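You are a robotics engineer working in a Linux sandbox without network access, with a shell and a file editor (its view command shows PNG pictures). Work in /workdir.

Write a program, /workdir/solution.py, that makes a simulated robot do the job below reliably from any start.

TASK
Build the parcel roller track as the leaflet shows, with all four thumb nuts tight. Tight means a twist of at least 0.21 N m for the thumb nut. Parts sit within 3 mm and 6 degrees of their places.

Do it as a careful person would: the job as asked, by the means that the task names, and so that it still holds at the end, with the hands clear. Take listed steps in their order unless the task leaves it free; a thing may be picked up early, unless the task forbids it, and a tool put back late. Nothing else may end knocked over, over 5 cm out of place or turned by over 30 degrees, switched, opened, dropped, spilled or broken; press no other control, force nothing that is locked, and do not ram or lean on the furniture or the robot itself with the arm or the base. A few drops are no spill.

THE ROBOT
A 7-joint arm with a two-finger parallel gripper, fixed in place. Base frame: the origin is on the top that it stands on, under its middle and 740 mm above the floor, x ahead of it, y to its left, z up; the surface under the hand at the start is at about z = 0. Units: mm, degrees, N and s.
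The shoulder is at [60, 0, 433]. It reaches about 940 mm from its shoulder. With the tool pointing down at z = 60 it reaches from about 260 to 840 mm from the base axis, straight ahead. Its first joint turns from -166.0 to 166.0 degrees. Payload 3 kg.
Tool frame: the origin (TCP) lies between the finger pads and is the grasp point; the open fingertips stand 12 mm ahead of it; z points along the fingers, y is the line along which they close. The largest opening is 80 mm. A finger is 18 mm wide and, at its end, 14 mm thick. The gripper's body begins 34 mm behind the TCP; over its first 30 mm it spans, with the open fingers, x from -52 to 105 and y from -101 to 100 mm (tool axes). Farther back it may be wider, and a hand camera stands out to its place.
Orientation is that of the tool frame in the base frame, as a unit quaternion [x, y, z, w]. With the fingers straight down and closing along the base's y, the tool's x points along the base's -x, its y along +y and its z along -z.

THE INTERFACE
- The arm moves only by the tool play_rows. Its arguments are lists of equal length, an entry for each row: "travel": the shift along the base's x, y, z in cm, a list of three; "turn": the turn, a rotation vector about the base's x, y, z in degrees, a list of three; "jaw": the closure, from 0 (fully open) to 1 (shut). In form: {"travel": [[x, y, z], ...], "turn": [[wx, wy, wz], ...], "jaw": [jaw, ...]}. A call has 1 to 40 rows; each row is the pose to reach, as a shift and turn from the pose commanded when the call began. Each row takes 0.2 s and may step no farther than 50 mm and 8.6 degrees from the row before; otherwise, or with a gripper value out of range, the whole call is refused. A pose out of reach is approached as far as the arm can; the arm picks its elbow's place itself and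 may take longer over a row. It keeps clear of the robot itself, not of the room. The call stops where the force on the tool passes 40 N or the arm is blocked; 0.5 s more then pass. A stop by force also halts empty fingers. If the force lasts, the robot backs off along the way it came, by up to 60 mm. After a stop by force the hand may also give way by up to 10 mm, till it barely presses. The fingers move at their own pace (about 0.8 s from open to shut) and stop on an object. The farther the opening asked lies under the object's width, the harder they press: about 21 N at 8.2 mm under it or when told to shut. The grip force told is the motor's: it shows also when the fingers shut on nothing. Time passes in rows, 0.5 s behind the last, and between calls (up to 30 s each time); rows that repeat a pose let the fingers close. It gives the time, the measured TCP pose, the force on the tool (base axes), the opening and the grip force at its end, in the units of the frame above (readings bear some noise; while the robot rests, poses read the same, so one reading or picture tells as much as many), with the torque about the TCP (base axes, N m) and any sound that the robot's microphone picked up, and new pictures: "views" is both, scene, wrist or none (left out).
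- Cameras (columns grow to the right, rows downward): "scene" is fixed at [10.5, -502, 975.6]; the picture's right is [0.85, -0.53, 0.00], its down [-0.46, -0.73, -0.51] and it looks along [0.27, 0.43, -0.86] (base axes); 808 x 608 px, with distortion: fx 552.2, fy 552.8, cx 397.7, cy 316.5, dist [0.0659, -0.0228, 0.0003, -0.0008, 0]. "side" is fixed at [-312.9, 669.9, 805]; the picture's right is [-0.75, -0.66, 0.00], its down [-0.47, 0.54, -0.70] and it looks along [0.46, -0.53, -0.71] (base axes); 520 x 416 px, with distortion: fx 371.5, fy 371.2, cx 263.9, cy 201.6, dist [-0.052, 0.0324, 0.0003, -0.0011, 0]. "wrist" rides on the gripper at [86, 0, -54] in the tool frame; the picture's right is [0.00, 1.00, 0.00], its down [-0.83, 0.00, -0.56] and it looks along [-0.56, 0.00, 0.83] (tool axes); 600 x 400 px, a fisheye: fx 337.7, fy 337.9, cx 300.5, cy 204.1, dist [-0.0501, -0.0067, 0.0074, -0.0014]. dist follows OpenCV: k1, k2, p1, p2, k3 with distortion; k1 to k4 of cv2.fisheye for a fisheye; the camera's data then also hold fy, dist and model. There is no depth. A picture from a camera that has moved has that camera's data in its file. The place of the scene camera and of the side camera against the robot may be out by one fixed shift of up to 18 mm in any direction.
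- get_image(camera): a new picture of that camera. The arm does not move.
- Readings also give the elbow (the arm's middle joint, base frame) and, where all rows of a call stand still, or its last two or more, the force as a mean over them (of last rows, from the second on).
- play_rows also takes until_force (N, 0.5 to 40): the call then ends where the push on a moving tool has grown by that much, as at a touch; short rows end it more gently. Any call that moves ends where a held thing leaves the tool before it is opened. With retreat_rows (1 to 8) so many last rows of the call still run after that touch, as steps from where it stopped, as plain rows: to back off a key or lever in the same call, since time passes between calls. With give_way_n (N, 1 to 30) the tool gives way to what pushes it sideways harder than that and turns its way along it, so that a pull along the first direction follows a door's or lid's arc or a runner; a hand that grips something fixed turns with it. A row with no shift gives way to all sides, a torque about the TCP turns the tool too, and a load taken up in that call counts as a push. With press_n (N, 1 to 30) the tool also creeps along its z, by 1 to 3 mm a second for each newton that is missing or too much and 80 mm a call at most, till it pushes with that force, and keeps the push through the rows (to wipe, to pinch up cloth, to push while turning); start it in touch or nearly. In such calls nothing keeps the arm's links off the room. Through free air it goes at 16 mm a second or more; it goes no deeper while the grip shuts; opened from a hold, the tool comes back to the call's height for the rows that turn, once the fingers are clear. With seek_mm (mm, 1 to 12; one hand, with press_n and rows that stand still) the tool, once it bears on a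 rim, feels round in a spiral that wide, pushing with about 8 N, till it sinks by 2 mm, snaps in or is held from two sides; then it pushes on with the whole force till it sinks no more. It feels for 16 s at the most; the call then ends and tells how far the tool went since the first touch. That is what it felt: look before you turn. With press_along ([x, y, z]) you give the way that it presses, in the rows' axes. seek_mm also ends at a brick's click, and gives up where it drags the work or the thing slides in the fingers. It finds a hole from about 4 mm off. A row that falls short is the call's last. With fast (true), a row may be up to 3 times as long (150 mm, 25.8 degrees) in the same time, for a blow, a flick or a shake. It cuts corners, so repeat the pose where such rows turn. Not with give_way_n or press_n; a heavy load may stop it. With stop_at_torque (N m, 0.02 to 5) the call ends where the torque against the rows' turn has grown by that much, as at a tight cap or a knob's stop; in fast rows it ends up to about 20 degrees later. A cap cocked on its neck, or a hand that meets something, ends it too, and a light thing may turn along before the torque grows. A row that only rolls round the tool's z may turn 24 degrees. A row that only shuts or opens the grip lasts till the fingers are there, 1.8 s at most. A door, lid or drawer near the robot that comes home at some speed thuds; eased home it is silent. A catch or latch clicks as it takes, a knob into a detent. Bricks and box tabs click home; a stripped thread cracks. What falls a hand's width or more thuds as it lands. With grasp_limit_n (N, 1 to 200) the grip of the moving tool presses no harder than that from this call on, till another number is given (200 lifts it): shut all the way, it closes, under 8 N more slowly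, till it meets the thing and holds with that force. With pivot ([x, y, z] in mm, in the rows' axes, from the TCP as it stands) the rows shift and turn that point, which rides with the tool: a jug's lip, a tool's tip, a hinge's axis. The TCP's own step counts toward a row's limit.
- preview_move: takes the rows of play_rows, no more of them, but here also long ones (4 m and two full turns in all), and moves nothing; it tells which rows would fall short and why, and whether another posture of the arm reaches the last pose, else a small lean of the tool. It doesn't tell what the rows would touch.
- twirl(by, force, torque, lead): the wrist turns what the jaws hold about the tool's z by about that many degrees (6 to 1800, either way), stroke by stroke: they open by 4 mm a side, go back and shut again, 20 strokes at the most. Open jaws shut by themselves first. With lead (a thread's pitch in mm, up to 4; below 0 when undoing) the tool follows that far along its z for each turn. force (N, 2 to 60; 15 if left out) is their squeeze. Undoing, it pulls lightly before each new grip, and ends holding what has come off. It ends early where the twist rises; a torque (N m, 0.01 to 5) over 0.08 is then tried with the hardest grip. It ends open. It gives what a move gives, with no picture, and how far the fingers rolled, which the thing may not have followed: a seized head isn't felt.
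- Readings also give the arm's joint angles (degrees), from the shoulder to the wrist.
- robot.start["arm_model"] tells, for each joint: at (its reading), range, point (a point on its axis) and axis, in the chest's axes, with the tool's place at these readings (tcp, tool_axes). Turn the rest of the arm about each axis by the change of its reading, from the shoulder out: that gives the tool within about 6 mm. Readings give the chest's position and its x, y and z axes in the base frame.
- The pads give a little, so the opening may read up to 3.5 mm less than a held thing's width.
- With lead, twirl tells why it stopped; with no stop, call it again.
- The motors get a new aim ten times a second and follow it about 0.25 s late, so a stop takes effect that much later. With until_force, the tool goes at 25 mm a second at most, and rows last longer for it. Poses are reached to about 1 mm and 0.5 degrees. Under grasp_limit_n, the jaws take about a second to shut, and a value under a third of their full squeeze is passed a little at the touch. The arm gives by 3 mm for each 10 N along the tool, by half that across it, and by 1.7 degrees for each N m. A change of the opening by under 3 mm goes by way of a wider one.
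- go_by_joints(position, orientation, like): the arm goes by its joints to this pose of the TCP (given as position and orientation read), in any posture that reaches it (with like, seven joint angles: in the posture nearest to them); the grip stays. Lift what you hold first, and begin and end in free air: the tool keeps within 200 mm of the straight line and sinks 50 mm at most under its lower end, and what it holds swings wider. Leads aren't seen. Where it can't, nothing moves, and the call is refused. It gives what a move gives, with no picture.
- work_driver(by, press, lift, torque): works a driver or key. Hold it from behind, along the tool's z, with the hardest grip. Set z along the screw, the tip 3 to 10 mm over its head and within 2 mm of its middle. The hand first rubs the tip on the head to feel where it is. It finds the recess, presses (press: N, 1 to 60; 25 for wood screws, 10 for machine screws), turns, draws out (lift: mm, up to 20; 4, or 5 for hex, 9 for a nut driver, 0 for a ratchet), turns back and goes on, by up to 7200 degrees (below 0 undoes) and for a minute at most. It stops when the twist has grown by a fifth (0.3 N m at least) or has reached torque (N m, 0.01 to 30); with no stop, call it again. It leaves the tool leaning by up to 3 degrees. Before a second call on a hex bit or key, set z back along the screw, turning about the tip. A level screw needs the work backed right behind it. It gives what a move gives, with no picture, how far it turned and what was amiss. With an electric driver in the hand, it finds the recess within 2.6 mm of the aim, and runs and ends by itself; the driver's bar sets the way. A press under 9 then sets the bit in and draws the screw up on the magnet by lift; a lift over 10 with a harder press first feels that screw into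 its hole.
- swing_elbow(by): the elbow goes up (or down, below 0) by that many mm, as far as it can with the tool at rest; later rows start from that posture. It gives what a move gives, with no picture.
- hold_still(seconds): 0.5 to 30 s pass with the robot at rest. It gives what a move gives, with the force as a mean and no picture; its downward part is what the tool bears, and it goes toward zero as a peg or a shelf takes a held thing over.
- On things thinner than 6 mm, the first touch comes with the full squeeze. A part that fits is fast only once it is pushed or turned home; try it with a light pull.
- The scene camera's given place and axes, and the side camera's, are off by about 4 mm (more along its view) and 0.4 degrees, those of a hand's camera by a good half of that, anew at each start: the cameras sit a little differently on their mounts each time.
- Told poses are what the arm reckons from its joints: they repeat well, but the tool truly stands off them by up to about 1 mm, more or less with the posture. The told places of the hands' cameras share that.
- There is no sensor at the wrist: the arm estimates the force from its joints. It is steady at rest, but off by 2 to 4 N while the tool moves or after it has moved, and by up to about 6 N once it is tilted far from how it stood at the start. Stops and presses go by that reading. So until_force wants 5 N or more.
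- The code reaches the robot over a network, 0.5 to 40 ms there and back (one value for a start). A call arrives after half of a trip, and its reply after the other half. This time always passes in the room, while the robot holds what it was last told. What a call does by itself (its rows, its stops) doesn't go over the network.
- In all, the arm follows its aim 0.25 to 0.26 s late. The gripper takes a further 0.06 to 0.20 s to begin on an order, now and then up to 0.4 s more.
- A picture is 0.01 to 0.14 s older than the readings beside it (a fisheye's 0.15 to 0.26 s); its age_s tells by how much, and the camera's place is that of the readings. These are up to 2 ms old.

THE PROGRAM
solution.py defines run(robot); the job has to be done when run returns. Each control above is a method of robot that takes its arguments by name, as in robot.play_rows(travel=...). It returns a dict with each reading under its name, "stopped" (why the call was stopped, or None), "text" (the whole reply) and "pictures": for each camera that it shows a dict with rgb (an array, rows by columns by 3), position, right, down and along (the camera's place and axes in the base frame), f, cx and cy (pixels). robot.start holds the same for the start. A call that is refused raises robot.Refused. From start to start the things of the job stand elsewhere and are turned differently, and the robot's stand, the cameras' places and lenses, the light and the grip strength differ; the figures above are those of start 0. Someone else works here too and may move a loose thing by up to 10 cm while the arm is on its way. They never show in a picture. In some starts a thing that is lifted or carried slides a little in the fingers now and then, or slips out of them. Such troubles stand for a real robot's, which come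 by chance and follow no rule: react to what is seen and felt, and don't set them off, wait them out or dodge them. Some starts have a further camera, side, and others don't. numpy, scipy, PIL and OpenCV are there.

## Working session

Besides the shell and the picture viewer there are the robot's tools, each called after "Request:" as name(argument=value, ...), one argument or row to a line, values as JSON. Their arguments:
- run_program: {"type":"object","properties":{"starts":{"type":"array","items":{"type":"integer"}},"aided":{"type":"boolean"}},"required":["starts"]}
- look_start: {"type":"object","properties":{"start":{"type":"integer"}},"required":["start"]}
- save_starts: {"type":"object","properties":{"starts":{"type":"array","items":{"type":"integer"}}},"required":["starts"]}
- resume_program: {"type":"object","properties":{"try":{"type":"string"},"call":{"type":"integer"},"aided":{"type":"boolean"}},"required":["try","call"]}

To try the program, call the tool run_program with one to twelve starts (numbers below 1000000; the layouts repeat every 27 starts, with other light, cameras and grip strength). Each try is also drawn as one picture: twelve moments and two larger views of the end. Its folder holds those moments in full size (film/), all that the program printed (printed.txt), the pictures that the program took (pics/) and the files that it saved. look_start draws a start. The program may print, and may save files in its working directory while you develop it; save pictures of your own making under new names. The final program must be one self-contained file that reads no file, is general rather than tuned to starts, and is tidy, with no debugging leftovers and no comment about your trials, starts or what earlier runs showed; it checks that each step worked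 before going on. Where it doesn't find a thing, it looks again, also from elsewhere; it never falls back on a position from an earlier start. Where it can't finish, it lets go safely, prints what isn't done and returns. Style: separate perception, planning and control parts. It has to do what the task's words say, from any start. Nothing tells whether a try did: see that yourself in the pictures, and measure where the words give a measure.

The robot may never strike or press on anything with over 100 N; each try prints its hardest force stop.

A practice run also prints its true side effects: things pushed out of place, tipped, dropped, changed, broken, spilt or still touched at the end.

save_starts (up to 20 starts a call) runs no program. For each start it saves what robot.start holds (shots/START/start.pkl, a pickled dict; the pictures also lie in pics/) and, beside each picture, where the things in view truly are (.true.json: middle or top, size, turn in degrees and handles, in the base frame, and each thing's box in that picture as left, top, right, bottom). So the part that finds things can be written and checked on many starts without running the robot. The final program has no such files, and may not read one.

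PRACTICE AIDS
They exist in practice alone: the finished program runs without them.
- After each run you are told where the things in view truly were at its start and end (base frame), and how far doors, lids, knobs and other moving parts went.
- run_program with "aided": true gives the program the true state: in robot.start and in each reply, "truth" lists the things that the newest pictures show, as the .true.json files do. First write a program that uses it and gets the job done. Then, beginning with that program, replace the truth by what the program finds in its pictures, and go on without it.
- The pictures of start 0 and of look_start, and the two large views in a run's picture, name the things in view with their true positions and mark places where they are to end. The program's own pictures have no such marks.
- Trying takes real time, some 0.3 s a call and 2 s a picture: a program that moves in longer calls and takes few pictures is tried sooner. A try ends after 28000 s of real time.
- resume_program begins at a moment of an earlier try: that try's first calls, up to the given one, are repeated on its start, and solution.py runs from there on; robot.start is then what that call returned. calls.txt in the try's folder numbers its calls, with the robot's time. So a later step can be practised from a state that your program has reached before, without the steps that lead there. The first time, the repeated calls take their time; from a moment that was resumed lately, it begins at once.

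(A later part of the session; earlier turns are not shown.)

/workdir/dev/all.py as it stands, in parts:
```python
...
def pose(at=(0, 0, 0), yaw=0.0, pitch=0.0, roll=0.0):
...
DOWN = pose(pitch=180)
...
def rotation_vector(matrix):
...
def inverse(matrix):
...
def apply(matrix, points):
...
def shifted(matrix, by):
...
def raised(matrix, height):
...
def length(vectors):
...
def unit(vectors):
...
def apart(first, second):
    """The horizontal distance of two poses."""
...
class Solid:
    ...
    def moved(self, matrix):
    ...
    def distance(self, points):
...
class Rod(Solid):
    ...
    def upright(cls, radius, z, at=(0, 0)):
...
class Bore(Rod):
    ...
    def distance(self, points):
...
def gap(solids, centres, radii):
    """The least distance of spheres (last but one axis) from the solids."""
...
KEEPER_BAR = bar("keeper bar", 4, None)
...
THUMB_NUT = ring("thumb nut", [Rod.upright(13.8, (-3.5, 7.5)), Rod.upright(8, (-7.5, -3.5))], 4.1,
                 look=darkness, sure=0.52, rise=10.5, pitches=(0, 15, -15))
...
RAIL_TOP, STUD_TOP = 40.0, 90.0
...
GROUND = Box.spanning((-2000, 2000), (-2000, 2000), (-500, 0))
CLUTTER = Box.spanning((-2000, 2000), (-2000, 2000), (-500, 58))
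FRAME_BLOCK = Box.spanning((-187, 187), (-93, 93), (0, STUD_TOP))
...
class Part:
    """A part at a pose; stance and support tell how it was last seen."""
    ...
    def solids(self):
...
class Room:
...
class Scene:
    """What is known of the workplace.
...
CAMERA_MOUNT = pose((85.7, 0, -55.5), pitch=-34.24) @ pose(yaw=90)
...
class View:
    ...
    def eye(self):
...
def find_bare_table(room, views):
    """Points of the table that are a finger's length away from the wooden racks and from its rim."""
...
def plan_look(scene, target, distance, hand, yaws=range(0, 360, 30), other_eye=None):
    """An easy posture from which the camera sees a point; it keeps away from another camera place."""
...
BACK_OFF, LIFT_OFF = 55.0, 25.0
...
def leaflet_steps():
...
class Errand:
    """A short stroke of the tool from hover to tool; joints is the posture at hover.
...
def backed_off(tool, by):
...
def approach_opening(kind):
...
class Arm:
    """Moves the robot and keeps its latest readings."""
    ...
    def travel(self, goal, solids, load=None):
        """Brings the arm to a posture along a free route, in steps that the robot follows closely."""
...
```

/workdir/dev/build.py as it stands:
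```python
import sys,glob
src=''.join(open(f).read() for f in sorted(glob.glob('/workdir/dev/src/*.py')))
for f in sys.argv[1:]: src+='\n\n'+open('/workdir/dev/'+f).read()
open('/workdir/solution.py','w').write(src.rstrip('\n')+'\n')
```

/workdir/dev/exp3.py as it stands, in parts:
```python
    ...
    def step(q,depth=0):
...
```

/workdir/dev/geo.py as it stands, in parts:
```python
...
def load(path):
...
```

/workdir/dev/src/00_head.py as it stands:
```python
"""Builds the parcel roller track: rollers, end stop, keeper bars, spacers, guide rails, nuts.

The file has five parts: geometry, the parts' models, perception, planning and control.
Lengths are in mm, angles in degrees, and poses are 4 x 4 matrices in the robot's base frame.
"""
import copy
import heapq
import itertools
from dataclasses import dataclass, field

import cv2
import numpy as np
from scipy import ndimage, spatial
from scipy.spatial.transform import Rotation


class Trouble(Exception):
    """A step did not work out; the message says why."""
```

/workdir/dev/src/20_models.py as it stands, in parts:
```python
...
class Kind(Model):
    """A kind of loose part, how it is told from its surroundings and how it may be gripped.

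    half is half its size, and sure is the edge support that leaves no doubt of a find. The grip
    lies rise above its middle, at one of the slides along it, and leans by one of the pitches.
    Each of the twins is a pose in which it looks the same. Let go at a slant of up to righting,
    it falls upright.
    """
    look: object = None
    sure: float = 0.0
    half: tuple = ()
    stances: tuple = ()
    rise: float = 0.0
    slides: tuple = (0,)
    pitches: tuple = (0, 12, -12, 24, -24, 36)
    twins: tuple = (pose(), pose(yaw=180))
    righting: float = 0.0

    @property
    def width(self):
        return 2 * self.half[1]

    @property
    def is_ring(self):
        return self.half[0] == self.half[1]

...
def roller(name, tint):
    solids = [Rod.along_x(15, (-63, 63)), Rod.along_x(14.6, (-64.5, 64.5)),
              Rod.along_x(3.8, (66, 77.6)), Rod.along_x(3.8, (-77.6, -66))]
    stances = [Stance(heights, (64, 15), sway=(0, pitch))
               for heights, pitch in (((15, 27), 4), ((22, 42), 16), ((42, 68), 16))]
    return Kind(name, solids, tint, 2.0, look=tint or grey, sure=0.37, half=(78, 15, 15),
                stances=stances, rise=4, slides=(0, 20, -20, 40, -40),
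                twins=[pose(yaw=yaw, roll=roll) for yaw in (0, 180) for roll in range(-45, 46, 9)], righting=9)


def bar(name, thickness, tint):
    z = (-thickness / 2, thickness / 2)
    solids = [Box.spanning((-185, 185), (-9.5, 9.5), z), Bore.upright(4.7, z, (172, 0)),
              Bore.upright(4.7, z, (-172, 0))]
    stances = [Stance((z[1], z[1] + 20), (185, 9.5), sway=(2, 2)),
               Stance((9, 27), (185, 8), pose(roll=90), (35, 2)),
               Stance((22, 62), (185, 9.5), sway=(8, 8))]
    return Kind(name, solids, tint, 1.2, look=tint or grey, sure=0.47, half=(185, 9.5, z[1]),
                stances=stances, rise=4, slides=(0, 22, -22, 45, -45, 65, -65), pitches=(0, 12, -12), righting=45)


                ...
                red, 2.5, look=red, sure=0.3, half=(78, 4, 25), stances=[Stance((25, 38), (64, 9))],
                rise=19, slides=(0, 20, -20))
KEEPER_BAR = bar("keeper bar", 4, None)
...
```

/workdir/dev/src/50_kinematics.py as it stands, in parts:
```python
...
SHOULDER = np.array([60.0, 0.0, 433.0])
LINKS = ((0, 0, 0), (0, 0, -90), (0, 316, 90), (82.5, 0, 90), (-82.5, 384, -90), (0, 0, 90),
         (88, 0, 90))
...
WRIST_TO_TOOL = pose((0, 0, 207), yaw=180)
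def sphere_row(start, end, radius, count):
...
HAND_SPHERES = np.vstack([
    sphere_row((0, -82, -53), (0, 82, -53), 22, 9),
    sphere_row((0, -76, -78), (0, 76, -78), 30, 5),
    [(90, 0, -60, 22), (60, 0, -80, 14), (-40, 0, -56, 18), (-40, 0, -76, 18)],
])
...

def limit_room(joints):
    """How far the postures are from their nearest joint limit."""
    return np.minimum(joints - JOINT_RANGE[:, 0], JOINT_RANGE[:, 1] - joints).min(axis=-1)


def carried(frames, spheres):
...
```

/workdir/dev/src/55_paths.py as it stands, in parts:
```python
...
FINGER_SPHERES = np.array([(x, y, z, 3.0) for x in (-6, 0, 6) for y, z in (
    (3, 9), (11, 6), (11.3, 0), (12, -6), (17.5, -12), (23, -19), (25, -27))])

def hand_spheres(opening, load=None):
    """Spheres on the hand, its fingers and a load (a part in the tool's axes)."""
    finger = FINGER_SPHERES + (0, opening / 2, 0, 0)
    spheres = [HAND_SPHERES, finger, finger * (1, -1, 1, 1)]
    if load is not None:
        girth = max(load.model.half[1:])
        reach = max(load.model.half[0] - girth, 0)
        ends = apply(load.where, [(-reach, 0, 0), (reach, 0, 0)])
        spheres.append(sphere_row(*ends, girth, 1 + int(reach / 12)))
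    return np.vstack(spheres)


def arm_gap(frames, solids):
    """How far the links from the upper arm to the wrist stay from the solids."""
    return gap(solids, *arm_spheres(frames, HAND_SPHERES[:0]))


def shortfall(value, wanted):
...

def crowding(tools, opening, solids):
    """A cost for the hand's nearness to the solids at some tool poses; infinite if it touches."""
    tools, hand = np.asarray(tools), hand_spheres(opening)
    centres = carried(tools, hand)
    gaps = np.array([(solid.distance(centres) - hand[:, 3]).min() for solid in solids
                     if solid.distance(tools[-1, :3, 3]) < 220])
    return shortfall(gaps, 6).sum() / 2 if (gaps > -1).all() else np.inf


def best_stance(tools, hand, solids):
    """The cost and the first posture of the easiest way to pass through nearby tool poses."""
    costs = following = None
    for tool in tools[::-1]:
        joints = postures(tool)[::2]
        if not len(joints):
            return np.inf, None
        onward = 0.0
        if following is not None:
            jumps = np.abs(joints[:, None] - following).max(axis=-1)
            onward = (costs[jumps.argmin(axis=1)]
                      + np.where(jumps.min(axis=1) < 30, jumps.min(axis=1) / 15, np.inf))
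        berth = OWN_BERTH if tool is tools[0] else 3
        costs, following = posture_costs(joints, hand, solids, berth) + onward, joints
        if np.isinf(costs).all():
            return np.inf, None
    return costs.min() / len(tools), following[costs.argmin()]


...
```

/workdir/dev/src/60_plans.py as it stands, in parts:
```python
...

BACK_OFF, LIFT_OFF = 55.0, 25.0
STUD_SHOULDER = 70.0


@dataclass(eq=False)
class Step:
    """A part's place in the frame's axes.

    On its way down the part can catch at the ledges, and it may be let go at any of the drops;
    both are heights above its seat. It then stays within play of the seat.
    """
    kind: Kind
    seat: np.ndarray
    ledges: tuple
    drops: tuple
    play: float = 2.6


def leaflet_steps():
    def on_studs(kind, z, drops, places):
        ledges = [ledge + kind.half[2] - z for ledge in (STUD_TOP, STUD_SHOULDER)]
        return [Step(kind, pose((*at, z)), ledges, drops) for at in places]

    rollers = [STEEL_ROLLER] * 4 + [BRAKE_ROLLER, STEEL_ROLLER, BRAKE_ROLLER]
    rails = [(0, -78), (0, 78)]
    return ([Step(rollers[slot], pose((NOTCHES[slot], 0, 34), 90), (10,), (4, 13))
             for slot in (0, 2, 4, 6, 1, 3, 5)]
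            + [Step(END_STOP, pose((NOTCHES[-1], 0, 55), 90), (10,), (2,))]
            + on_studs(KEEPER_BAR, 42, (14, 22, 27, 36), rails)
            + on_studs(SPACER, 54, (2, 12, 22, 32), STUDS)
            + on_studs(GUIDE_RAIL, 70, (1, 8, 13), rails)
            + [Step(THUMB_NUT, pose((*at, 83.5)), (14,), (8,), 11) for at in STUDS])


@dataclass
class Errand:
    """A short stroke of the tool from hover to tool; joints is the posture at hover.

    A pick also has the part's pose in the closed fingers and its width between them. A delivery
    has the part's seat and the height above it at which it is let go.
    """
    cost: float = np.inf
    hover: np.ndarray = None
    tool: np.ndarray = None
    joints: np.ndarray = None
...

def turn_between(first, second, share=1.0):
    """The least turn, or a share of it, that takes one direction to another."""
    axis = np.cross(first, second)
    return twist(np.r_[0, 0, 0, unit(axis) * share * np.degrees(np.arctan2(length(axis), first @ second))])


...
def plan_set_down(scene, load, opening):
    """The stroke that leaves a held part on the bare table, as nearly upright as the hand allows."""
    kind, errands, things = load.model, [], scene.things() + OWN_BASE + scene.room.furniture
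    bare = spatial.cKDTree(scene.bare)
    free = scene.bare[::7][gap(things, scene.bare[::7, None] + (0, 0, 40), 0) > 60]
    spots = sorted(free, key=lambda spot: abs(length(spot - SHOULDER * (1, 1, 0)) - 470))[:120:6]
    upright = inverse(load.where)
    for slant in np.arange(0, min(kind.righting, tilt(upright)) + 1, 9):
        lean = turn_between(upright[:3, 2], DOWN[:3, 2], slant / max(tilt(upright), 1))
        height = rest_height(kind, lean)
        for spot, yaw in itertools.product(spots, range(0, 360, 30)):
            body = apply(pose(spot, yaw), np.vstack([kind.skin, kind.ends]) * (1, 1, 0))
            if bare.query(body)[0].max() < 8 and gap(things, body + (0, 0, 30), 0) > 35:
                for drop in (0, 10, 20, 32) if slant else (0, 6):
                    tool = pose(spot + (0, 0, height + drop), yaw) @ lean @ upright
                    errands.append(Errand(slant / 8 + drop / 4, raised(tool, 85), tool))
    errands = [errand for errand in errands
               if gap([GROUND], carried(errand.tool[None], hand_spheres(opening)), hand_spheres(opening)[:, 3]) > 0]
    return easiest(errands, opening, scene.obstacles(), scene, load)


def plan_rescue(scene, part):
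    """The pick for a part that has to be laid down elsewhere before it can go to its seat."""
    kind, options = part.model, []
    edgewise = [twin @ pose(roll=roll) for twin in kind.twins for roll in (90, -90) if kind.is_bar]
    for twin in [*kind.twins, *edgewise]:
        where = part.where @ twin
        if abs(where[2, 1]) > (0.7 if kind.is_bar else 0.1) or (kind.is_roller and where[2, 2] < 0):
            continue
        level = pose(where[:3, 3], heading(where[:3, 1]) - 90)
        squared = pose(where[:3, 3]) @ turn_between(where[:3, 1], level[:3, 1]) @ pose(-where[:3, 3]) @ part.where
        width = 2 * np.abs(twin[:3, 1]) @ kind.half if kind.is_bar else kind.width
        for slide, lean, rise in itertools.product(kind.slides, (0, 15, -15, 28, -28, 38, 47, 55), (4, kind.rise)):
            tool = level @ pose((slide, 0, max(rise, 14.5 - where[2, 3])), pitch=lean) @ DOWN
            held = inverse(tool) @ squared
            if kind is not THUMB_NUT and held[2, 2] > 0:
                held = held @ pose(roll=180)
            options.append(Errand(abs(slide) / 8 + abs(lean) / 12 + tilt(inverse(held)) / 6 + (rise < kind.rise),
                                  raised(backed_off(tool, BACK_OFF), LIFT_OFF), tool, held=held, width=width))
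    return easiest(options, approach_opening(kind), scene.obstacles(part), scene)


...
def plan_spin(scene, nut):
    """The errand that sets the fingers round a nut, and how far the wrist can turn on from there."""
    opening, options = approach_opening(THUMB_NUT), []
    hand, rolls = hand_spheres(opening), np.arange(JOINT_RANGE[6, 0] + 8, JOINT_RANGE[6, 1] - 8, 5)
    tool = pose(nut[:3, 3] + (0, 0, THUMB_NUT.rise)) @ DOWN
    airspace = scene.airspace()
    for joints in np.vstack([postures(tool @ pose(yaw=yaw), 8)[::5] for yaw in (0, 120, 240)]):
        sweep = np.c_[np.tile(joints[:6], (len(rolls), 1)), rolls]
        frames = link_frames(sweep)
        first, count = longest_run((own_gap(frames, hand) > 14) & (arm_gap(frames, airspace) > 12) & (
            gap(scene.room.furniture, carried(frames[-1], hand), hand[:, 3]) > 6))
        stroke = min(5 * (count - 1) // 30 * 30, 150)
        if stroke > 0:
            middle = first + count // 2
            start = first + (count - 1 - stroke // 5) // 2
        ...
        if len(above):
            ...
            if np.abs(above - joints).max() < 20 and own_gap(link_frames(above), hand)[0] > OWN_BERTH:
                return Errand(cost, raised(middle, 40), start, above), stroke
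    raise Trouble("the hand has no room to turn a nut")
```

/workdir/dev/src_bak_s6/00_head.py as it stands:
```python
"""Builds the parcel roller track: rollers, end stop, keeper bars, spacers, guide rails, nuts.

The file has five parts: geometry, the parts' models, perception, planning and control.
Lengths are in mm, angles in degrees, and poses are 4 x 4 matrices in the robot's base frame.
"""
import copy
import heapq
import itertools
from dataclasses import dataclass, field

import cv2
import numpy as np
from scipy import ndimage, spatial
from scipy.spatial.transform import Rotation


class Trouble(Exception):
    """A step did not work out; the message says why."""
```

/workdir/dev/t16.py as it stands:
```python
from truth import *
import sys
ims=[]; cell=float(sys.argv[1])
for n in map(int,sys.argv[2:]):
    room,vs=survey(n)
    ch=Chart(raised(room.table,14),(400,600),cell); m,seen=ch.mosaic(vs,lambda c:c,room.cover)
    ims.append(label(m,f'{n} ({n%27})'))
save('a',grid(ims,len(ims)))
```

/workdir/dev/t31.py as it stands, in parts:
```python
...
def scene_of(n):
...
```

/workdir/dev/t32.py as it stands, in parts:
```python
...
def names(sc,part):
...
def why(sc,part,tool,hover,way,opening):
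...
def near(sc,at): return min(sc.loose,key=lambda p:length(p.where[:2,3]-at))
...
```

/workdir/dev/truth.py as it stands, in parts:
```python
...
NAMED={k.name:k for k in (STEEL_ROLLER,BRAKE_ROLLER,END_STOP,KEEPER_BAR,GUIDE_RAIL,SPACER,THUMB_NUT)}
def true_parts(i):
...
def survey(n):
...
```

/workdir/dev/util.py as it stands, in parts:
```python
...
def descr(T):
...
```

View /workdir/v/a.png

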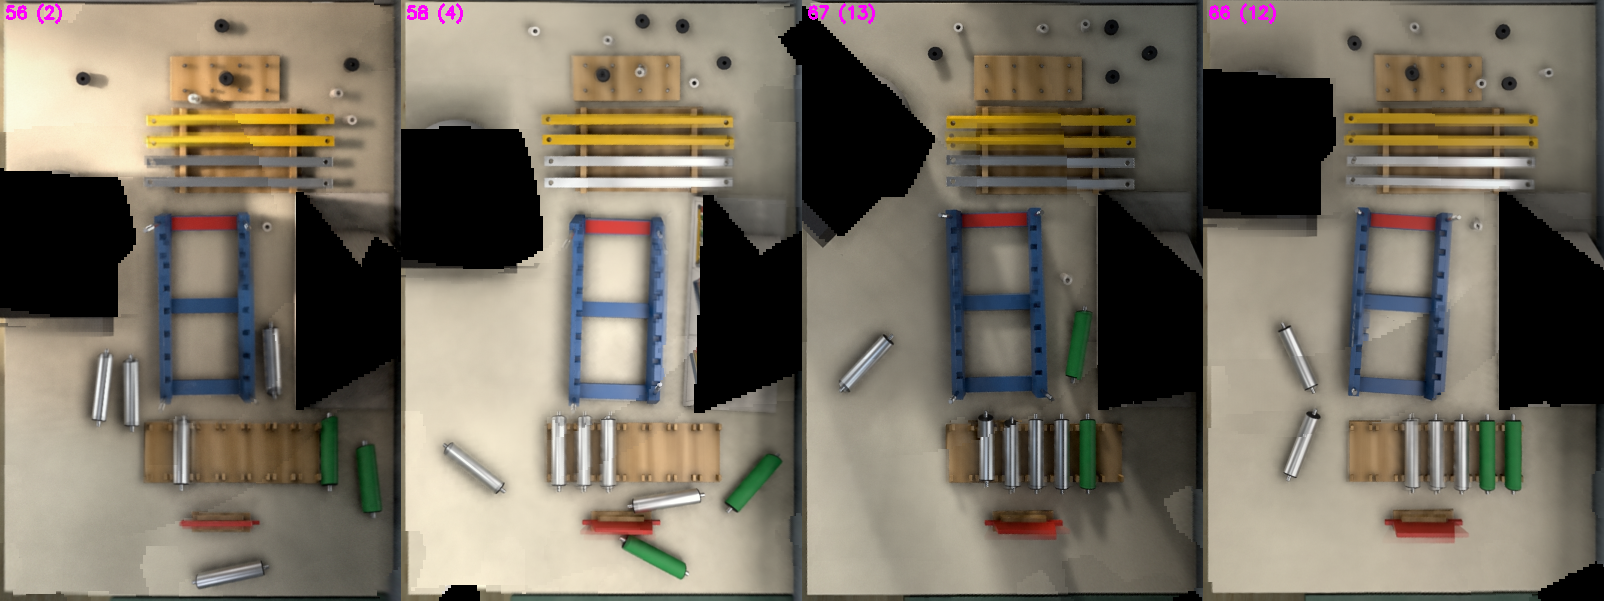

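```bash
cd /workdir/dev
cat > t33.py <<'E'
from t32 import *
def built_until(sc,kind):
    for st in leaflet_steps():
        if st.kind is kind: break
        sc.built.append(Part(st.kind,st.seat)); sc.loose=[p for p in sc.loose if p.model is not st.kind]
for n,at in ((24,(370,108)),(23,(320,58)),(5,(318,16))):
    sc=scene_of(54+n); built_until(sc,KEEPER_BAR); p=near(sc,np.array(at)); k=p.model
    print(n,k.name,descr(p.where),'frame',descr(sc.frame),'leaflet',descr(sc.room.leaflet))
    for sl in (0,-65,65,-100,100):
        for tw in (pose(),pose(yaw=180)):
            T=p.where@tw@pose((sl,0,k.rise))@DOWN; e=Errand(0,raised(backed_off(T,BACK_OFF),LIFT_OFF),T,held=1)
            print(' ',sl,int(tw[0,0]),why(sc,p,T,e.hover,e.way,approach_opening(k)))
E
python3 t33.py; python3 - <<'E'
import pickle,numpy as np
R=pickle.load(open('/workdir/dev/rooms2.pkl','rb'))
for n in sorted(R):
    T,L,F=R[n][:3]; st=np.array([(x,y,0,1) for x in(-172,172) for y in(-78,78)])@F.T
    print(n%27,T[:2,3].round(),F[:2,3].round(),np.degrees(np.arctan2(F[1,0],F[0,0])).round(),[tuple(s[:2].round().astype(int)) for s in st].__repr__().replace('np.int64','') )
E
```

```text
24 keeper bar [370.   108.    20.     0.04   0.06   1.5 ] frame [338.71 343.76   0.   -85.86  -0.    -0.  ] leaflet [475.14 343.09   5.45   0.34   0.72  -0.  ]
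  0 1 work:-15.9 ground:11.5 | own120 arm111 / own106 arm39
  0 -1 work:-15.9 ground:11.5 | own156 arm110 / own151 arm30
  -65 1 work:-20.5 work:4.2 | own67 arm109 / own41 arm37
  -65 -1 work:-15.7 furn4:1.0 | own141 arm104 / own187 arm31
  65 1 work:-15.7 work:3.3 | own140 arm99 / own171 arm42
  65 -1 work:-20.5 work:4.2 | own109 arm109 / own90 arm30
  -100 1 work:-22.5 work:-4.3 | own46 arm109 / own6 arm35
  -100 -1 furn4:-0.2 work:9.9 | own194 arm74 / own249 arm31
  100 1 furn4:-0.2 work:9.9 | own214 arm74 / own206 arm34
  100 -1 work:-22.5 work:-4.3 | own79 arm109 / own57 arm32
23 keeper bar [320.    58.    20.     0.08   0.     5.8 ] frame [302.18 266.55   0.   -88.01  -0.     0.  ] leaflet [435.5  294.28   7.22   0.04   1.07   0.  ]
  0 1 work:-18.1 keeper bar[320.  16.  20.]:4.0 | own76 arm106 / own56 arm29
  0 -1 work:-18.1 keeper bar[320.  16.  20.]:4.0 | own106 arm106 / own104 arm29
  -65 1 work:-19.0 work:-3.8 | own15 arm105 / own-9 arm28
  -65 -1 work:-21.6 work:-5.6 | own154 arm106 / own166 arm30
  65 1 work:-21.6 work:-5.6 | own134 arm106 / own121 arm30
  65 -1 work:-19.0 work:-3.8 | own65 arm105 / own45 arm28
  -100 1 work:-15.7 work:-7.2 | own-16 arm105 / own-40 arm28
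  -100 -1 keeper bar[320.  16.  20.]:3.9 work:4.9 | own114 arm86 / own200 arm32
  100 1 keeper bar[320.  16.  20.]:3.9 work:4.9 | own114 arm86 / own156 arm32
  100 -1 work:-15.7 work:-7.2 | own32 arm105 / own10 arm28
5 keeper bar [318.    16.    20.     2.49   0.16   0.39] frame [251.56 318.35   0.   -89.91  -0.    -0.  ] leaflet [436.76 295.65   5.32   0.08   0.5   -0.  ]
  0 1 guide rail[320. -26.  24.]:3.0 keeper bar[320.  58.  20.]:4.3 | own69 arm133 / own54 arm53
  0 -1 guide rail[320. -26.  24.]:3.0 keeper bar[320.  58.  20.]:4.3 | own113 arm128 / own100 arm53
  -65 1 guide rail[320. -26.  24.]:0.4 keeper bar[320.  58.  20.]:7.1 | own4 arm133 / own-11 arm53
  -65 -1 keeper bar[320.  58.  20.]:1.3 guide rail[320. -26.  24.]:3.7 | own141 arm124 / own162 arm53
  65 1 keeper bar[320.  58.  20.]:1.3 guide rail[320. -26.  24.]:3.7 | own132 arm124 / own119 arm53
  65 -1 guide rail[320. -26.  24.]:0.4 keeper bar[320.  58.  20.]:7.1 | own51 arm129 / own43 arm53
  -100 1 guide rail[320. -26.  24.]:-1.1 keeper bar[320.  58.  20.]:8.6 | own-31 arm133 / own-39 arm53
  -100 -1 keeper bar[320.  58.  20.]:-0.3 guide rail[320. -26.  24.]:4.5 | own139 arm95 / own117 arm53
  100 1 keeper bar[320.  58.  20.]:-0.3 guide rail[320. -26.  24.]:4.5 | own165 arm95 / own154 arm53
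  100 -1 guide rail[320. -26.  24.]:-1.1 keeper bar[320.  58.  20.]:8.6 | own18 arm130 / own8 arm53
0 [294. 145.] [314. 135.] -90.0 [((236), (307)), ((392), (307)), ((236), (-37)), ((392), (-37))]
1 [294. 144.] [301. 137.] -84.0 [((207), (300)), ((362), (316)), ((241), (-42)), ((396), (-27))]
2 [294. 145.] [303. 155.] -91.0 [((227), (328)), ((383), (326)), ((223), (-16)), ((379), (-18))]
3 [294. 245.] [300. 245.] -90.0 [((221), (417)), ((377), (417)), ((222), (73)), ((378), (73))]
4 [294. 245.] [323. 264.] -88.0 [((240), (433)), ((396), (438)), ((250), (90)), ((406), (94))]
5 [244. 295.] [252. 318.] -90.0 [((173), (490)), ((329), (490)), ((174), (146)), ((330), (146))]
6 [294. 142.] [341. 143.] -105.0 [((309), (329)), ((460), (290)), ((223), (-4)), ((374), (-43))]
7 [294. 145.] [307. 138.] -94.0 [((240), (315)), ((395), (305)), ((218), (-28)), ((374), (-38))]
8 [294. 245.] [312. 261.] -88.0 [((228), (431)), ((384), (436)), ((239), (87)), ((395), (92))]
9 [294. 145.] [297. 169.] -91.0 [((223), (343)), ((379), (339)), ((215), (-1)), ((371), (-5))]
10 [294. 145.] [355. 146.] -93.0 [((286), (322)), ((442), (314)), ((268), (-21)), ((424), (-29))]
11 [294. 244.] [300. 245.] -90.0 [((222), (417)), ((378), (417)), ((222), (73)), ((378), (73))]
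12 [294. 345.] [283. 353.] -86.0 [((194), (519)), ((349), (529)), ((216), (176)), ((372), (186))]
13 [451.  35.] [445.  46.] -136.0 [((516), (221)), ((623), (108)), ((267), (-16)), ((374), (-129))]
14 [294. 295.] [346. 317.] -89.0 [((264), (487)), ((420), (490)), ((271), (143)), ((427), (146))]
15 [294. 145.] [346. 139.] -94.0 [((281), (316)), ((436), (305)), ((256), (-27)), ((411), (-39))]
16 [295. 294.] [317. 301.] -96.0 [((257), (480)), ((412), (464)), ((223), (138)), ((378), (122))]
17 [244. 195.] [284. 213.] 92.0 [((368), (43)), ((212), (38)), ((356), (387)), ((200), (382))]
18 [294. 245.] [308. 239.] -94.0 [((242), (416)), ((398), (405)), ((219), (73)), ((375), (62))]
19 [295. 243.] [356. 258.] -85.0 [((264), (423)), ((420), (436)), ((293), (80)), ((449), (93))]
20 [382. -38.] [378. -41.] -132.0 [((434), (139)), ((550), (35)), ((205), (-117)), ((321), (-221))]
21 [295. 194.] [332. 202.] -101.0 [((288), (386)), ((441), (357)), ((224), (48)), ((377), (19))]
22 [294. 244.] [300. 260.] -90.0 [((223), (432)), ((379), (431)), ((221), (88)), ((377), (87))]
23 [244. 293.] [302. 267.] -88.0 [((218), (436)), ((374), (441)), ((230), (92)), ((386), (97))]
24 [294. 344.] [339. 344.] -86.0 [((248), (510)), ((404), (521)), ((273), (167)), ((429), (178))]
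25 [294. 245.] [347. 256.] -102.0 [((306), (441)), ((459), (409)), ((236), (104)), ((388), (72))]
26 [295.  43.] [334.  36.] -88.0 [((250), (205)), ((406), (210)), ((261), (-139)), ((417), (-134))]
```

```bash
cd /workdir/dev; python3 - <<'E'
import re
s=open('src/20_models.py').read()
s=s.replace('''    Each of the twins is a pose in which it looks the same. Let go at a slant of up to righting,
    it falls upright.
''','''    Each of the twins is a pose in which it looks the same, and each of the skews is a turn that
    the closing fingers can give it. Let go at a slant of up to righting, it falls upright.
''')
s=s.replace('''    twins: tuple = (pose(), pose(yaw=180))
''','''    twins: tuple = (pose(), pose(yaw=180))
    skews: tuple = ()
''')
s=s.replace('''                twins=[pose(yaw=yaw, roll=roll) for yaw in (0, 180) for roll in range(-45, 46, 9)], righting=9)''',
'''                pitches=(0, 12, -12, 24, -24, 36, 45), righting=9,
                twins=[pose(yaw=yaw, roll=roll) for yaw in (0, 180) for roll in range(-36, 37, 6)],
                skews=[pose(yaw=yaw) for yaw in (-15, 15, -28, 28, -40, 40)])''')
s=s.replace('''pitches=(0, 12, -12), righting=45)''','''pitches=(0, 12, -12),
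                skews=[pose((0, 0, 2.5), roll=roll) for roll in (-5, 5, -10, 10)], righting=45)''')
s=s.replace('''                rise=19, slides=(0, 20, -20))''','''                rise=19, slides=(0, 20, -20, 40, -40),
                skews=[pose(roll=roll) for roll in (-6, 6, -12, 12, -18, 18)])''')
open('src/20_models.py','w').write(s)
E
grep -n "skews" src/20_models.py
```

```text
86:    Each of the twins is a pose in which it looks the same, and each of the skews is a turn that
97:    skews: tuple = ()
137:                skews=[pose(yaw=yaw) for yaw in (-15, 15, -28, 28, -40, 40)])
149:                skews=[pose((0, 0, 2.5), roll=roll) for roll in (-5, 5, -10, 10)], righting=45)
172:                skews=[pose(roll=roll) for roll in (-6, 6, -12, 12, -18, 18)])
```

```bash
cd /workdir/dev; python3 - <<'E'
s=open('src/55_paths.py').read()
a=s.index('def crowding'); b=s.index('def best_stance')
s=s[:a]+'''def crowding(ways, opening, solids):
    """For each of some series of tool poses, a cost for the hand's nearness to the solids."""
    ways, hand = np.asarray(ways), hand_spheres(opening)
    centres = carried(ways.reshape(-1, 4, 4), hand).reshape(len(ways), -1, 3)
    radii = np.tile(hand[:, 3], ways.shape[1])
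    gaps = np.array([(solid.distance(centres) - radii).min(axis=1) for solid in solids
                     if solid.distance(ways[:, -1, :3, 3]).min() < 190]).T
    return np.where((gaps > -4).all(axis=1),
                    length(shortfall(gaps, 6)) / 2 + 3 * length(shortfall(gaps, 0)), np.inf)


'''+s[b:]
open('src/55_paths.py','w').write(s)

s=open('src/60_plans.py').read()
a=s.index('@dataclass\nclass Errand'); b=s.index('def turn_between')
s=s[:a]+'''@dataclass
class Errand:
    """A short stroke of the tool along a way; the arm begins it at hover, in the posture joints.

    A pick names its part, the part's pose in the closed fingers and its width between them.
    A delivery has the part's seat and the height above it at which it is let go.
    """
    cost: float = np.inf
    way: list = None
    hover: np.ndarray = None
    joints: np.ndarray = None
    opening: float = 0.0
    part: Part = None
    held: np.ndarray = None
    width: float = 0.0
    seat: np.ndarray = None
    drop: float = 0.0

    @property
    def tool(self):
        return self.way[-1]


def cheapest(*errands):
    return min(errands, key=lambda errand: errand.cost)


def backed_off(tool, by):
    return tool @ pose((0, 0, -by))


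def tilt(tool):
    return float(np.degrees(np.arccos(np.clip(-tool[2, 2], -1, 1))))


def reaching_way(tool):
    backed = [backed_off(tool, by) for by in (BACK_OFF, 25, 10, 0)]
    return [raised(backed[0], LIFT_OFF)] + backed


def sinking_way(tool, height):
    return [raised(tool, share * height) for share in (1, 0.6, 0.3, 0.12, 0)]


def hovers(tool):
    """Poses from which to reach a pose; those beside it keep more room from the robot's base."""
    outward = unit((tool[:3, 3] - SHOULDER) * (1, 1, 0))
    if apart(tool, pose(SHOULDER)) > 300:
        return [tool]
    return [tool, shifted(tool, 25 * outward + (0, 0, 25)), shifted(tool, 60 * outward + (0, 0, 25))]


def easiest(errands, opening, obstacles, scene, load=None, bound=np.inf):
    """The best of some errands, with its first posture filled in."""
    best, hand, airspace = Errand(), hand_spheres(opening, load), scene.airspace()
    errands = sorted((errand for errand in errands if within_reach(errand.tool)),
                     key=lambda errand: errand.cost)
    while errands and errands[0].cost + LEAST_EFFORT < min(bound, best.cost):
        some, errands = errands[:40], errands[40:]
        for errand, cost in zip(some, crowding([errand.way for errand in some], opening, obstacles)):
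            errand.cost, errand.opening = errand.cost + cost, opening
        for errand in sorted(some, key=lambda errand: errand.cost):
            for extra, hover in enumerate(hovers(errand.way[0])):
                if errand.cost + extra + LEAST_EFFORT < min(bound, best.cost):
                    effort, joints = best_stance([hover, errand.tool], hand, airspace)
                    best = cheapest(best, replace(errand, cost=errand.cost + extra + effort,
                                                  hover=hover, joints=joints))
    return best


def approach_opening(kind, skew=np.eye(4)):
    """How far the fingers open to pass a part, which may lie askew between them."""
    slant = np.arccos(skew[1, 1])
    return (kind.width + 20 * np.sin(slant)) / np.cos(slant) + (6 if kind.is_roller else 9)


def plan_pick(scene, part, slide, pitch, skew=np.eye(4), bound=np.inf):
    """The easiest way to take a part with a given grip."""
    kind, obstacles, errands = part.model, scene.obstacles(part), []
    grip = pose((slide, 0, kind.rise), pitch=pitch) @ DOWN
    for twin in kind.twins:
        middle = pose((slide * twin[0, 0], 0, 0))
        turned = part.where @ middle @ skew @ inverse(middle)
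        tool = turned @ twin @ grip
        swings_free = skew[0, 0] == 1 or gap(obstacles[1:], *outline_spheres(kind, turned)) > 0
        if swings_free and tilt(tool) < 57:
            errands.append(Errand(tilt(tool) / 12, reaching_way(tool), part=part, width=kind.width,
                                  held=inverse(grip) @ pose(-skew[:3, 3])))
    return easiest(errands, approach_opening(kind, skew), obstacles, scene, bound=bound)


def plan_place(scene, step, held):
    """The stroke that brings a held part (its pose in the tool's axes) down to its seat."""
    errands = []
    height = STUD_TOP + 22 + step.kind.half[2] - step.seat[2, 3]
    for twin, drop in itertools.product(step.kind.twins, step.drops):
        seated = scene.frame @ step.seat @ twin @ inverse(held)
        if twin[2, 2] > 0.999 and tilt(seated) < 50:
            way = sinking_way(raised(seated, drop), height - drop)
            errands.append(Errand((drop - step.drops[0]) / 10, way, seat=step.seat @ twin, drop=drop))
    return easiest(errands, step.kind.width + 4, scene.obstacles(), scene, Part(step.kind, held))


def plan_transfer(scene, parts, step):
    """The easiest pick of one of the parts, with a grip that also suits the step's seat."""
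    kind, best, placing = step.kind, Errand(), {}
    skews = [(0, np.eye(4))] + [(4 + 3 * (index // 2), skew) for index, skew in enumerate(kind.skews)]
    grips = [(abs(slide) / 8 + abs(pitch) / 15 + extra, slide, pitch, skew)
             for slide, pitch, (extra, skew) in itertools.product(kind.slides, kind.pitches, skews)]
    for cost, slide, pitch, skew in sorted(grips, key=lambda grip: grip[0]):
        if cost + min(placing.values(), default=0) + 1.5 >= best.cost < np.inf:
            break
        if (slide, pitch) not in placing:
            grip = pose((slide, 0, kind.rise), pitch=pitch) @ DOWN
            placing[slide, pitch] = plan_place(scene, step, inverse(grip)).cost
        cost += placing[slide, pitch]
        for part in parts:
            if cost < best.cost:
                pick = plan_pick(scene, part, slide, pitch, skew, best.cost - cost)
                best = cheapest(best, replace(pick, cost=pick.cost + cost))
    return best


'''+s[b:]
s=s.replace('''BACK_OFF, LIFT_OFF = 55.0, 25.0
''','''BACK_OFF, LIFT_OFF = 55.0, 25.0
LEAST_EFFORT = 0.7
''')
s=s.replace("errands.append(Errand(slant / 8 + drop / 4, raised(tool, 85), tool))","errands.append(Errand(slant / 8 + drop / 4, sinking_way(tool, 85)))")
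s=s.replace('''    errands = [errand for errand in errands
               if gap([GROUND], carried(errand.tool[None], hand_spheres(opening)), hand_spheres(opening)[:, 3]) > 0]
''','')
s=s.replace("raised(backed_off(tool, BACK_OFF), LIFT_OFF), tool, held=held, width=width))","reaching_way(tool), part=part, held=held, width=width))")
s=s.replace("return Errand(cost, raised(middle, 40), start, above), stroke","return Errand(cost, [raised(middle, 40), start], raised(middle, 40), above), stroke")
open('src/60_plans.py','w').write(s)

s=open('src/55_paths.py').read()
a=s.index('def hand_spheres'); b=s.index('def arm_gap')
s=s[:a]+'''def outline_spheres(kind, where):
    """Centres and radii of a row of spheres that covers a part."""
    girth = max(kind.half[1:])
    reach = max(kind.half[0] - girth, 0)
    row = sphere_row(*apply(where, [(-reach, 0, 0), (reach, 0, 0)]), girth, 1 + int(reach / 12))
    return row[:, :3], row[:, 3]


def hand_spheres(opening, load=None):
    """Spheres on the hand, its fingers and a load (a part in the tool's axes)."""
    finger = FINGER_SPHERES + (0, opening / 2, 0, 0)
    spheres = [HAND_SPHERES, finger, finger * (1, -1, 1, 1)]
    if load is not None:
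        spheres.append(np.column_stack(outline_spheres(load.model, load.where)))
    return np.vstack(spheres)


'''+s[b:]
open('src/55_paths.py','w').write(s)

s=open('src/50_kinematics.py').read()
s=s.replace('''def limit_room(joints):''','''def within_reach(tool):
    """A quick test that rules out most of the poses that are too far away."""
    flange = inverse(tool @ inverse(WRIST_TO_TOOL))
    x, y, z = apply(flange, SHOULDER)
    return np.hypot(np.hypot(x, y) - LINKS[6][0], z) < 719


def limit_room(joints):''')
open('src/50_kinematics.py','w').write(s)
s=open('src/00_head.py').read()
s=s.replace("import dataclass, field","import dataclass, field, replace")
open('src/00_head.py','w').write(s)
E
cat > t31.py <<'E'
from truth import *
import sys
R=pickle.load(open('rooms2.pkl','rb'))
def scene_of(n):
    _,vs=survey(n); room=Room(*R[n][:2]); sc=Scene(room,R[n][2],find_bare_table(room,vs)); tp=true_parts(n%27)
    for nm,w,si,s in pickle.load(open(f'inv{n}.pkl','rb')):
        k=NAMED[nm]; p=Part(k,w,k.stances[si],s)
        q=min([q for q in tp if q.model is k],key=lambda q:apart(q.where,w),default=None)
        if q is not None and apart(q.where,w)<15: p.where[:3,3]=q.where[:3,3]
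        elif k.is_ring and si==0: p.where[2,3]=k.half[2]+(8 if w[2,3]>k.half[2]+4.5 else 0)
        sc.loose.append(p)
    return sc
def gripof(e):
    a=e.tool@e.held; sk=np.degrees(np.arccos(np.clip(abs(a[:3,0]@e.part.where[:3,0]),0,1))) if e.part.model.is_roller else 0 if e.part.model.is_ring else np.degrees(np.arccos(np.clip(abs(a[:3,1]@e.part.where[:3,1]),0,1)))
    g=inverse(e.held); return f's{g[0,3]:.0f}p{tilt(g):.0f}t{tilt(e.tool):.0f}k{sk:.0f}'
if __name__=='__main__':
  for n in map(int,sys.argv[1:]):
    n+=54; sc=scene_of(n); t=time.time(); out=[]; H=hand_spheres(40); todo=leaflet_steps()
    while todo:
        stage=[s for s in todo if s.kind is todo[0].kind or s.kind.is_roller]; e=Errand()
        for p in sc.loose:
            st=next((s for s in stage if s.kind is p.model),None)
            if st and p.model.is_roller and FRAME_BLOCK.moved(sc.frame).distance(p.where[:3,3])<65:
                e=plan_transfer(sc,[p],st)
                if e.part: break
        if not e.part:
            st=todo[0]; e=plan_transfer(sc,[p for p in sc.loose if p.model is st.kind],st)
        p=e.part; todo.remove(st)
        if p is None:
            p=[p for p in sc.loose if p.model is st.kind][0]; e=plan_rescue(sc,p); d=plan_set_down(sc,Part(p.model,e.held),e.width+4) if e.cost<np.inf else Errand()
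            out.append(f'[{st.kind.name} {p.where[:3,3].round()} rescue {e.cost:.0f} down {d.cost:.0f} plain {plan_place(sc,st,inverse(pose((0,0,st.kind.rise))@DOWN)).cost:.0f}]')
        else: out.append(f'{e.cost:.0f}'+(gripof(e) if e.cost>14 or not gripof(e).endswith('k0') else ''))
        if e.cost<np.inf and min(plan_look(sc,apply(p.where,x),150,H,other_eye=apply(e.hover,CAMERA_MOUNT[:3,3]))[0] for x in p.model.ends*p.model.is_bar)==np.inf: out.append('NOLOOK')
        sc.loose.remove(p); sc.built.append(Part(st.kind,st.seat))
        if st.kind is THUMB_NUT:
            try: e,s=plan_spin(sc,sc.frame@st.seat); out[-1]+=f'/{s}'
            except Trouble: out[-1]+='/NONE'
    print(n%27,' '.join(out),f'{time.time()-t:.0f}s',flush=True)
E
export OMP_NUM_THREADS=1 OPENBLAS_NUM_THREADS=1; (timeout 560 python3 t31.py 0 2 4 5 8 11 12 > /tmp/a.txt 2>&1 &) ; timeout 560 python3 t31.py 13 14 17 20 22 23 24 > /tmp/b.txt 2>&1; sleep 25; cat /tmp/a.txt /tmp/b.txt
```

```text
0 1 3 7 8 12 12 15s-0p0t0k0 5 13 10 2 1 6 4 7 2 1/150 1/150 5/60 7/150 22s
2 6 3 8 21s-0p24t25k40 10 14 [steel roller [438. 267.  15.] rescue inf down inf plain 12] 6 10 8 2 2 8 4 7 2 1/150 1/150 6/30 4/150 90s
4 1 1 8 20s-20p12t17k28 11 11 10 4 7 5 1 1 5 3 6 2 1/150 1/150 4/150 3/150 20s
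5 1 2 4 10 11 11 11 6 15s45p12t12k0 6 1 1 10 7 13 3 1/150 1/150 11/NONE 4/150 35s
8 1 1 5 5 11 9 [steel roller [385. 772.  15.] rescue inf down inf plain 10] 4 7 10 2 3 7 4 5 2 1/150 1/150 5/150 [thumb nut [  85. -162.    8.] rescue 14 down 2 plain 1]/150 35s
11 1 1 4 9 11 9 27s20p12t11k28 5 9 8 1 1 7 7 5 2 1/150 1/150 6/60 5/150 29s
13 1 2 3 [brake roller [621.  -8.  15.] rescue inf down inf plain 3] 10 11 10 8 6 5 1 1 5 4 3 2 1/150 1/150 6/150 5/150 28s
14 1 2 3 [brake roller [577. 662.  15.] rescue inf down inf plain 1] 9 11 10 5 5 5 1 2 9 [spacer [495.  17.  11.] rescue 15 down 20 plain 0] 6 3 1/150 1/150 4/150 1/150 28s
17 4 5 4 3 13 16s-0p0t6k0 16s-0p12t15k0 1 9 9 4 7 3 [spacer [ 591. -175.   10.] rescue 9 down 1 plain 0] 3 7 3/150 9/NONE [thumb nut [  32. -140.    8.] rescue inf down inf plain 0]/150 [thumb nut [ 594. -250.    8.] rescue 10 down 2 plain 0]/150 45s
20 1 2 5 6 13 16s20p0t12k0 28s20p0t24k0 4 8 9 1 1 6 4 4 1 1/150 1/150 5/60 4/150 28s
22 1 2 5 5 10 11 11 4 9 8 3 3 8 [spacer [ 112. -149.   10.] rescue inf down inf plain 2] 5 2 1/150 1/150 5/90 6/150 30s
23 1 1 4 10 11 11 11 5 11 24s0p0t16k10 1 1 6 [spacer [235.  16.   5.] rescue inf down inf plain 1] 4 3 1/150 1/150 6/120 4/150 25s
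24 1 1 4 11 11 11 9 15s0p12t22k18 5 14s0p0t12k10 2 3 6 3 1 2 1/150 3/150 7/150 6/150 28s
```

```bash
cd /workdir/dev; tail -1 /tmp/a.txt; cat > t34.py <<'E'
from t32 import *
from scipy.optimize import differential_evolution as de
n=int(sys.argv[1]); sc=scene_of(54+n); p=near(sc,np.array(list(map(float,sys.argv[2:4])))); k=p.model
sc.loose=[q for q in sc.loose if q is p or (q.model is not k and not (q.model.is_roller))]
NS=[(nm,s) for nm,s in names(sc,p) if s.distance(p.where[:3,3])<200]
SK=float(sys.argv[4])
def ev(x,show=False):
    sl,pi,ro,sk,rise,off=x; skew=pose(yaw=sk); op=approach_opening(k,skew)+2*abs(off)
    best=-99
    for tw in (0,180):
        T=p.where@pose((sl,0,0))@skew@pose(roll=ro)@pose((0,off,rise),pitch=pi)@pose(yaw=tw)@DOWN
        hand=hand_spheres(op); C=carried(np.array(reaching_way(T)),hand)
        g=sorted([((s.distance(C)-hand[:,3]).min(),nm) for nm,s in NS])
        xx,y,z=apply(inverse(T@inverse(WRIST_TO_TOOL)),SHOULDER); r=712-np.hypot(np.hypot(xx,y)-88,z)
        best=max(best,min(g[0][0],r/3))
        if show: print(np.round(x,0),[(round(a,1),b) for a,b in g[:3]],round(r),why(sc,p,T,reaching_way(T)[0],reaching_way(T),op).split('|')[1])
    return -best+0.002*np.abs(x).sum()
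r=de(ev,[(-45,45),(-50,50),(-40,40),(-SK,SK),(2,8),(-8,8)],maxiter=40,popsize=8,seed=1,polish=False); print(n,descr(p.where)); ev(r.x,True)
E
export OMP_NUM_THREADS=1; (python3 t34.py 2 438 267 30;  python3 t34.py 2 438 267 0.1; python3 t34.py 8 385 772 40; python3 t34.py 8 385 772 .1) > /tmp/a.txt & (python3 t34.py 13 621 -8 30; python3 t34.py 13 621 -8 .1; python3 t34.py 14 577 662 40;python3 t34.py 14 577 662 .1) > /tmp/b.txt; wait; cat /tmp/a.txt /tmp/b.txt
```

```text
11 1 1 4 9 11 9 27s20p12t11k28 5 9 8 1 1 7 7 5 2 1/150 1/150 6/60 5/150 29s
2 [438.   267.    15.    87.42  -3.59   0.01]
[ 42.  -9. -11.  -0.   8.  -0.] [(np.float64(-1.8), 'work'), (np.float64(-1.7), 'work'), (np.float64(-1.6), 'furn4')] 295  own192 arm94 / own199 arm18
[ 42.  -9. -11.  -0.   8.  -0.] [(np.float64(-1.8), 'work'), (np.float64(-1.7), 'work'), (np.float64(-1.6), 'furn4')] 295  own192 arm84 / own173 arm6
2 [438.   267.    15.    87.42  -3.59   0.01]
[ 41.  -8. -11.   0.   8.  -0.] [(np.float64(-1.7), 'work'), (np.float64(-1.7), 'furn4'), (np.float64(-1.6), 'work')] 295  own192 arm94 / own186 arm18
[ 41.  -8. -11.   0.   8.  -0.] [(np.float64(-1.7), 'work'), (np.float64(-1.7), 'furn4'), (np.float64(-1.6), 'work')] 295  own192 arm85 / own174 arm7
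8 [385.   772.    15.   155.26  -0.71  -0.01]
[-44.  19. -17.  38.   8.   1.] [(np.float64(-1.6), 'ground'), (np.float64(-1.1), 'end stop[335. 690.  33.]'), (np.float64(11.9), 'end stop[335. 690.  33.]')] -5  own421 arm112 / own406 arm37
[-44.  19. -17.  38.   8.   1.] [(np.float64(-1.6), 'end stop[335. 690.  33.]'), (np.float64(-1.6), 'ground'), (np.float64(11.9), 'end stop[335. 690.  33.]')] -5  own425 arm112 / own406 arm37
8 [385.   772.    15.   155.26  -0.71  -0.01]
[-45. -21. -28.   0.   8.   0.] [(np.float64(-2.4), 'ground'), (np.float64(-2.4), 'end stop[335. 690.  33.]'), (np.float64(1.8), 'end stop[335. 690.  33.]')] -7  own396 arm95 / reach
[-45. -21. -28.   0.   8.   0.] [(np.float64(-2.4), 'ground'), (np.float64(-2.4), 'end stop[335. 690.  33.]'), (np.float64(1.8), 'end stop[335. 690.  33.]')] -7  own400 arm69 / reach
13 [621.    -8.    15.    54.61  -0.29  -0.  ]
[44. 15. -1. 30.  8.  4.] [(np.float64(8.6), 'work'), (np.float64(8.8), 'furn4'), (np.float64(8.9), 'ground')] 170  own346 arm94 / own366 arm22
[44. 15. -1. 30.  8.  4.] [(np.float64(6.2), 'work'), (np.float64(7.2), 'work'), (np.float64(8.8), 'furn4')] 170  own375 arm94 / own371 arm22
13 [621.    -8.    15.    54.61  -0.29  -0.  ]
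[45.  7. -9. -0.  8.  5.] [(np.float64(2.2), 'work'), (np.float64(2.2), 'furn4'), (np.float64(5.7), 'ground')] 183  own364 arm97 / own342 arm23
[45.  7. -9. -0.  8.  5.] [(np.float64(2.2), 'work'), (np.float64(2.2), 'furn4'), (np.float64(5.7), 'ground')] 183  own328 arm97 / own357 arm22
14 [577.   662.    15.   150.13   0.48  -0.  ]
[37. 50. -9. 40.  8.  8.] [(np.float64(2.1), 'ground'), (np.float64(41.8), 'furn4'), (np.float64(42.7), 'end stop[335. 740.  33.]')] 6  own344 arm46 / own359 arm-27
[37. 50. -9. 40.  8.  8.] [(np.float64(-30.9), 'ground'), (np.float64(41.8), 'furn4'), (np.float64(42.7), 'end stop[335. 740.  33.]')] 6  own334 arm28 / own359 arm-27
14 [577.   662.    15.   150.13   0.48  -0.  ]
[ 44.  -1. -27.  -0.   8.  -0.] [(np.float64(0.3), 'ground'), (np.float64(52.4), 'furn4'), (np.float64(68.3), 'furn0')] 1  own422 arm88 / own415 arm36
[ 44.  -1. -27.  -0.   8.  -0.] [(np.float64(0.3), 'ground'), (np.float64(39.7), 'end stop[335. 740.  33.]'), (np.float64(52.4), 'furn4')] 1  own386 arm49 / own402 arm25
```

```bash
cd /workdir/dev; python3 t16.py 2 62 68 76 77
```

```text
(no output)
```

View /workdir/v/a.png

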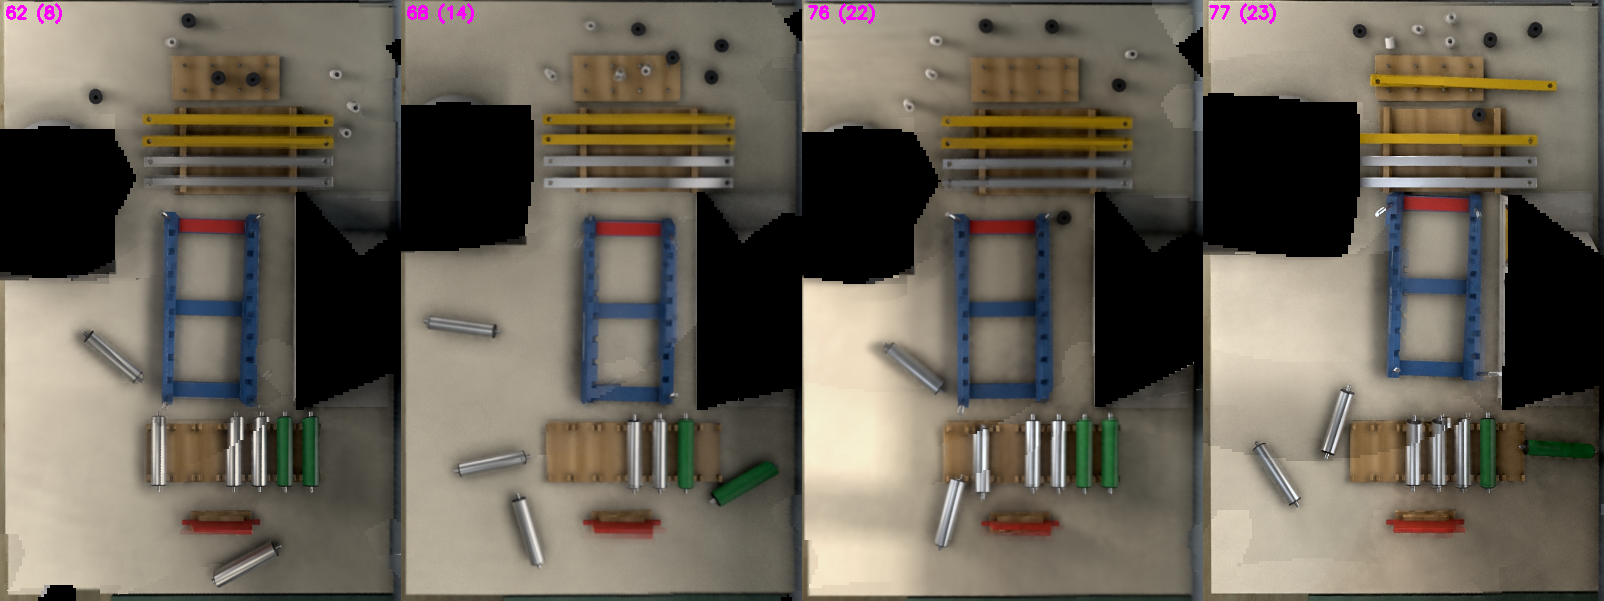

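```bash
cd /workdir/dev; cat > exp18.py <<'E'
def run(robot):
    import json
    a=Arm(robot); a.grip(36)
    def pv(T):
        s=T[:3,3]-a.tool[:3,3]; w=rotation_vector(T@inverse(a.tool))
        return robot.preview_move(travel=[(s/10).tolist()],turn=[w.tolist()],jaw=[a.jaw])
    out=[]
    a.travel(best_stance([pose((300,0,200))@DOWN],hand_spheres(36),[GROUND])[1],[CLUTTER])
    r=pv(pose((215,-1,94),90)@DOWN); print({k:v for k,v in r.items() if k!='pictures'})
    for at in ((212,38,94),(215,-1,94),(174,146,94)):
        for yaw in range(0,360,15):
            T=pose(at,yaw)@DOWN; out.append((T.tolist(),pv(T)['text']))
    a.travel(best_stance([pose((150,-300,150))@DOWN],hand_spheres(36),[GROUND])[1],[CLUTTER])
    for at in ((31,-142,18),(112,-149,21),(85,-162,18)):
        for yaw in (45,70,90,110,135):
            for lean in (0,20,35,45,55):
                for flip in (0,180):
                    T=pose(at,yaw,-lean)@pose(yaw=flip)@DOWN; out.append((T.tolist(),pv(T)['text']))
    json.dump(out,open('pv.json','w'))
E
python3 build.py exp18.py
```

```text
(no output)
```

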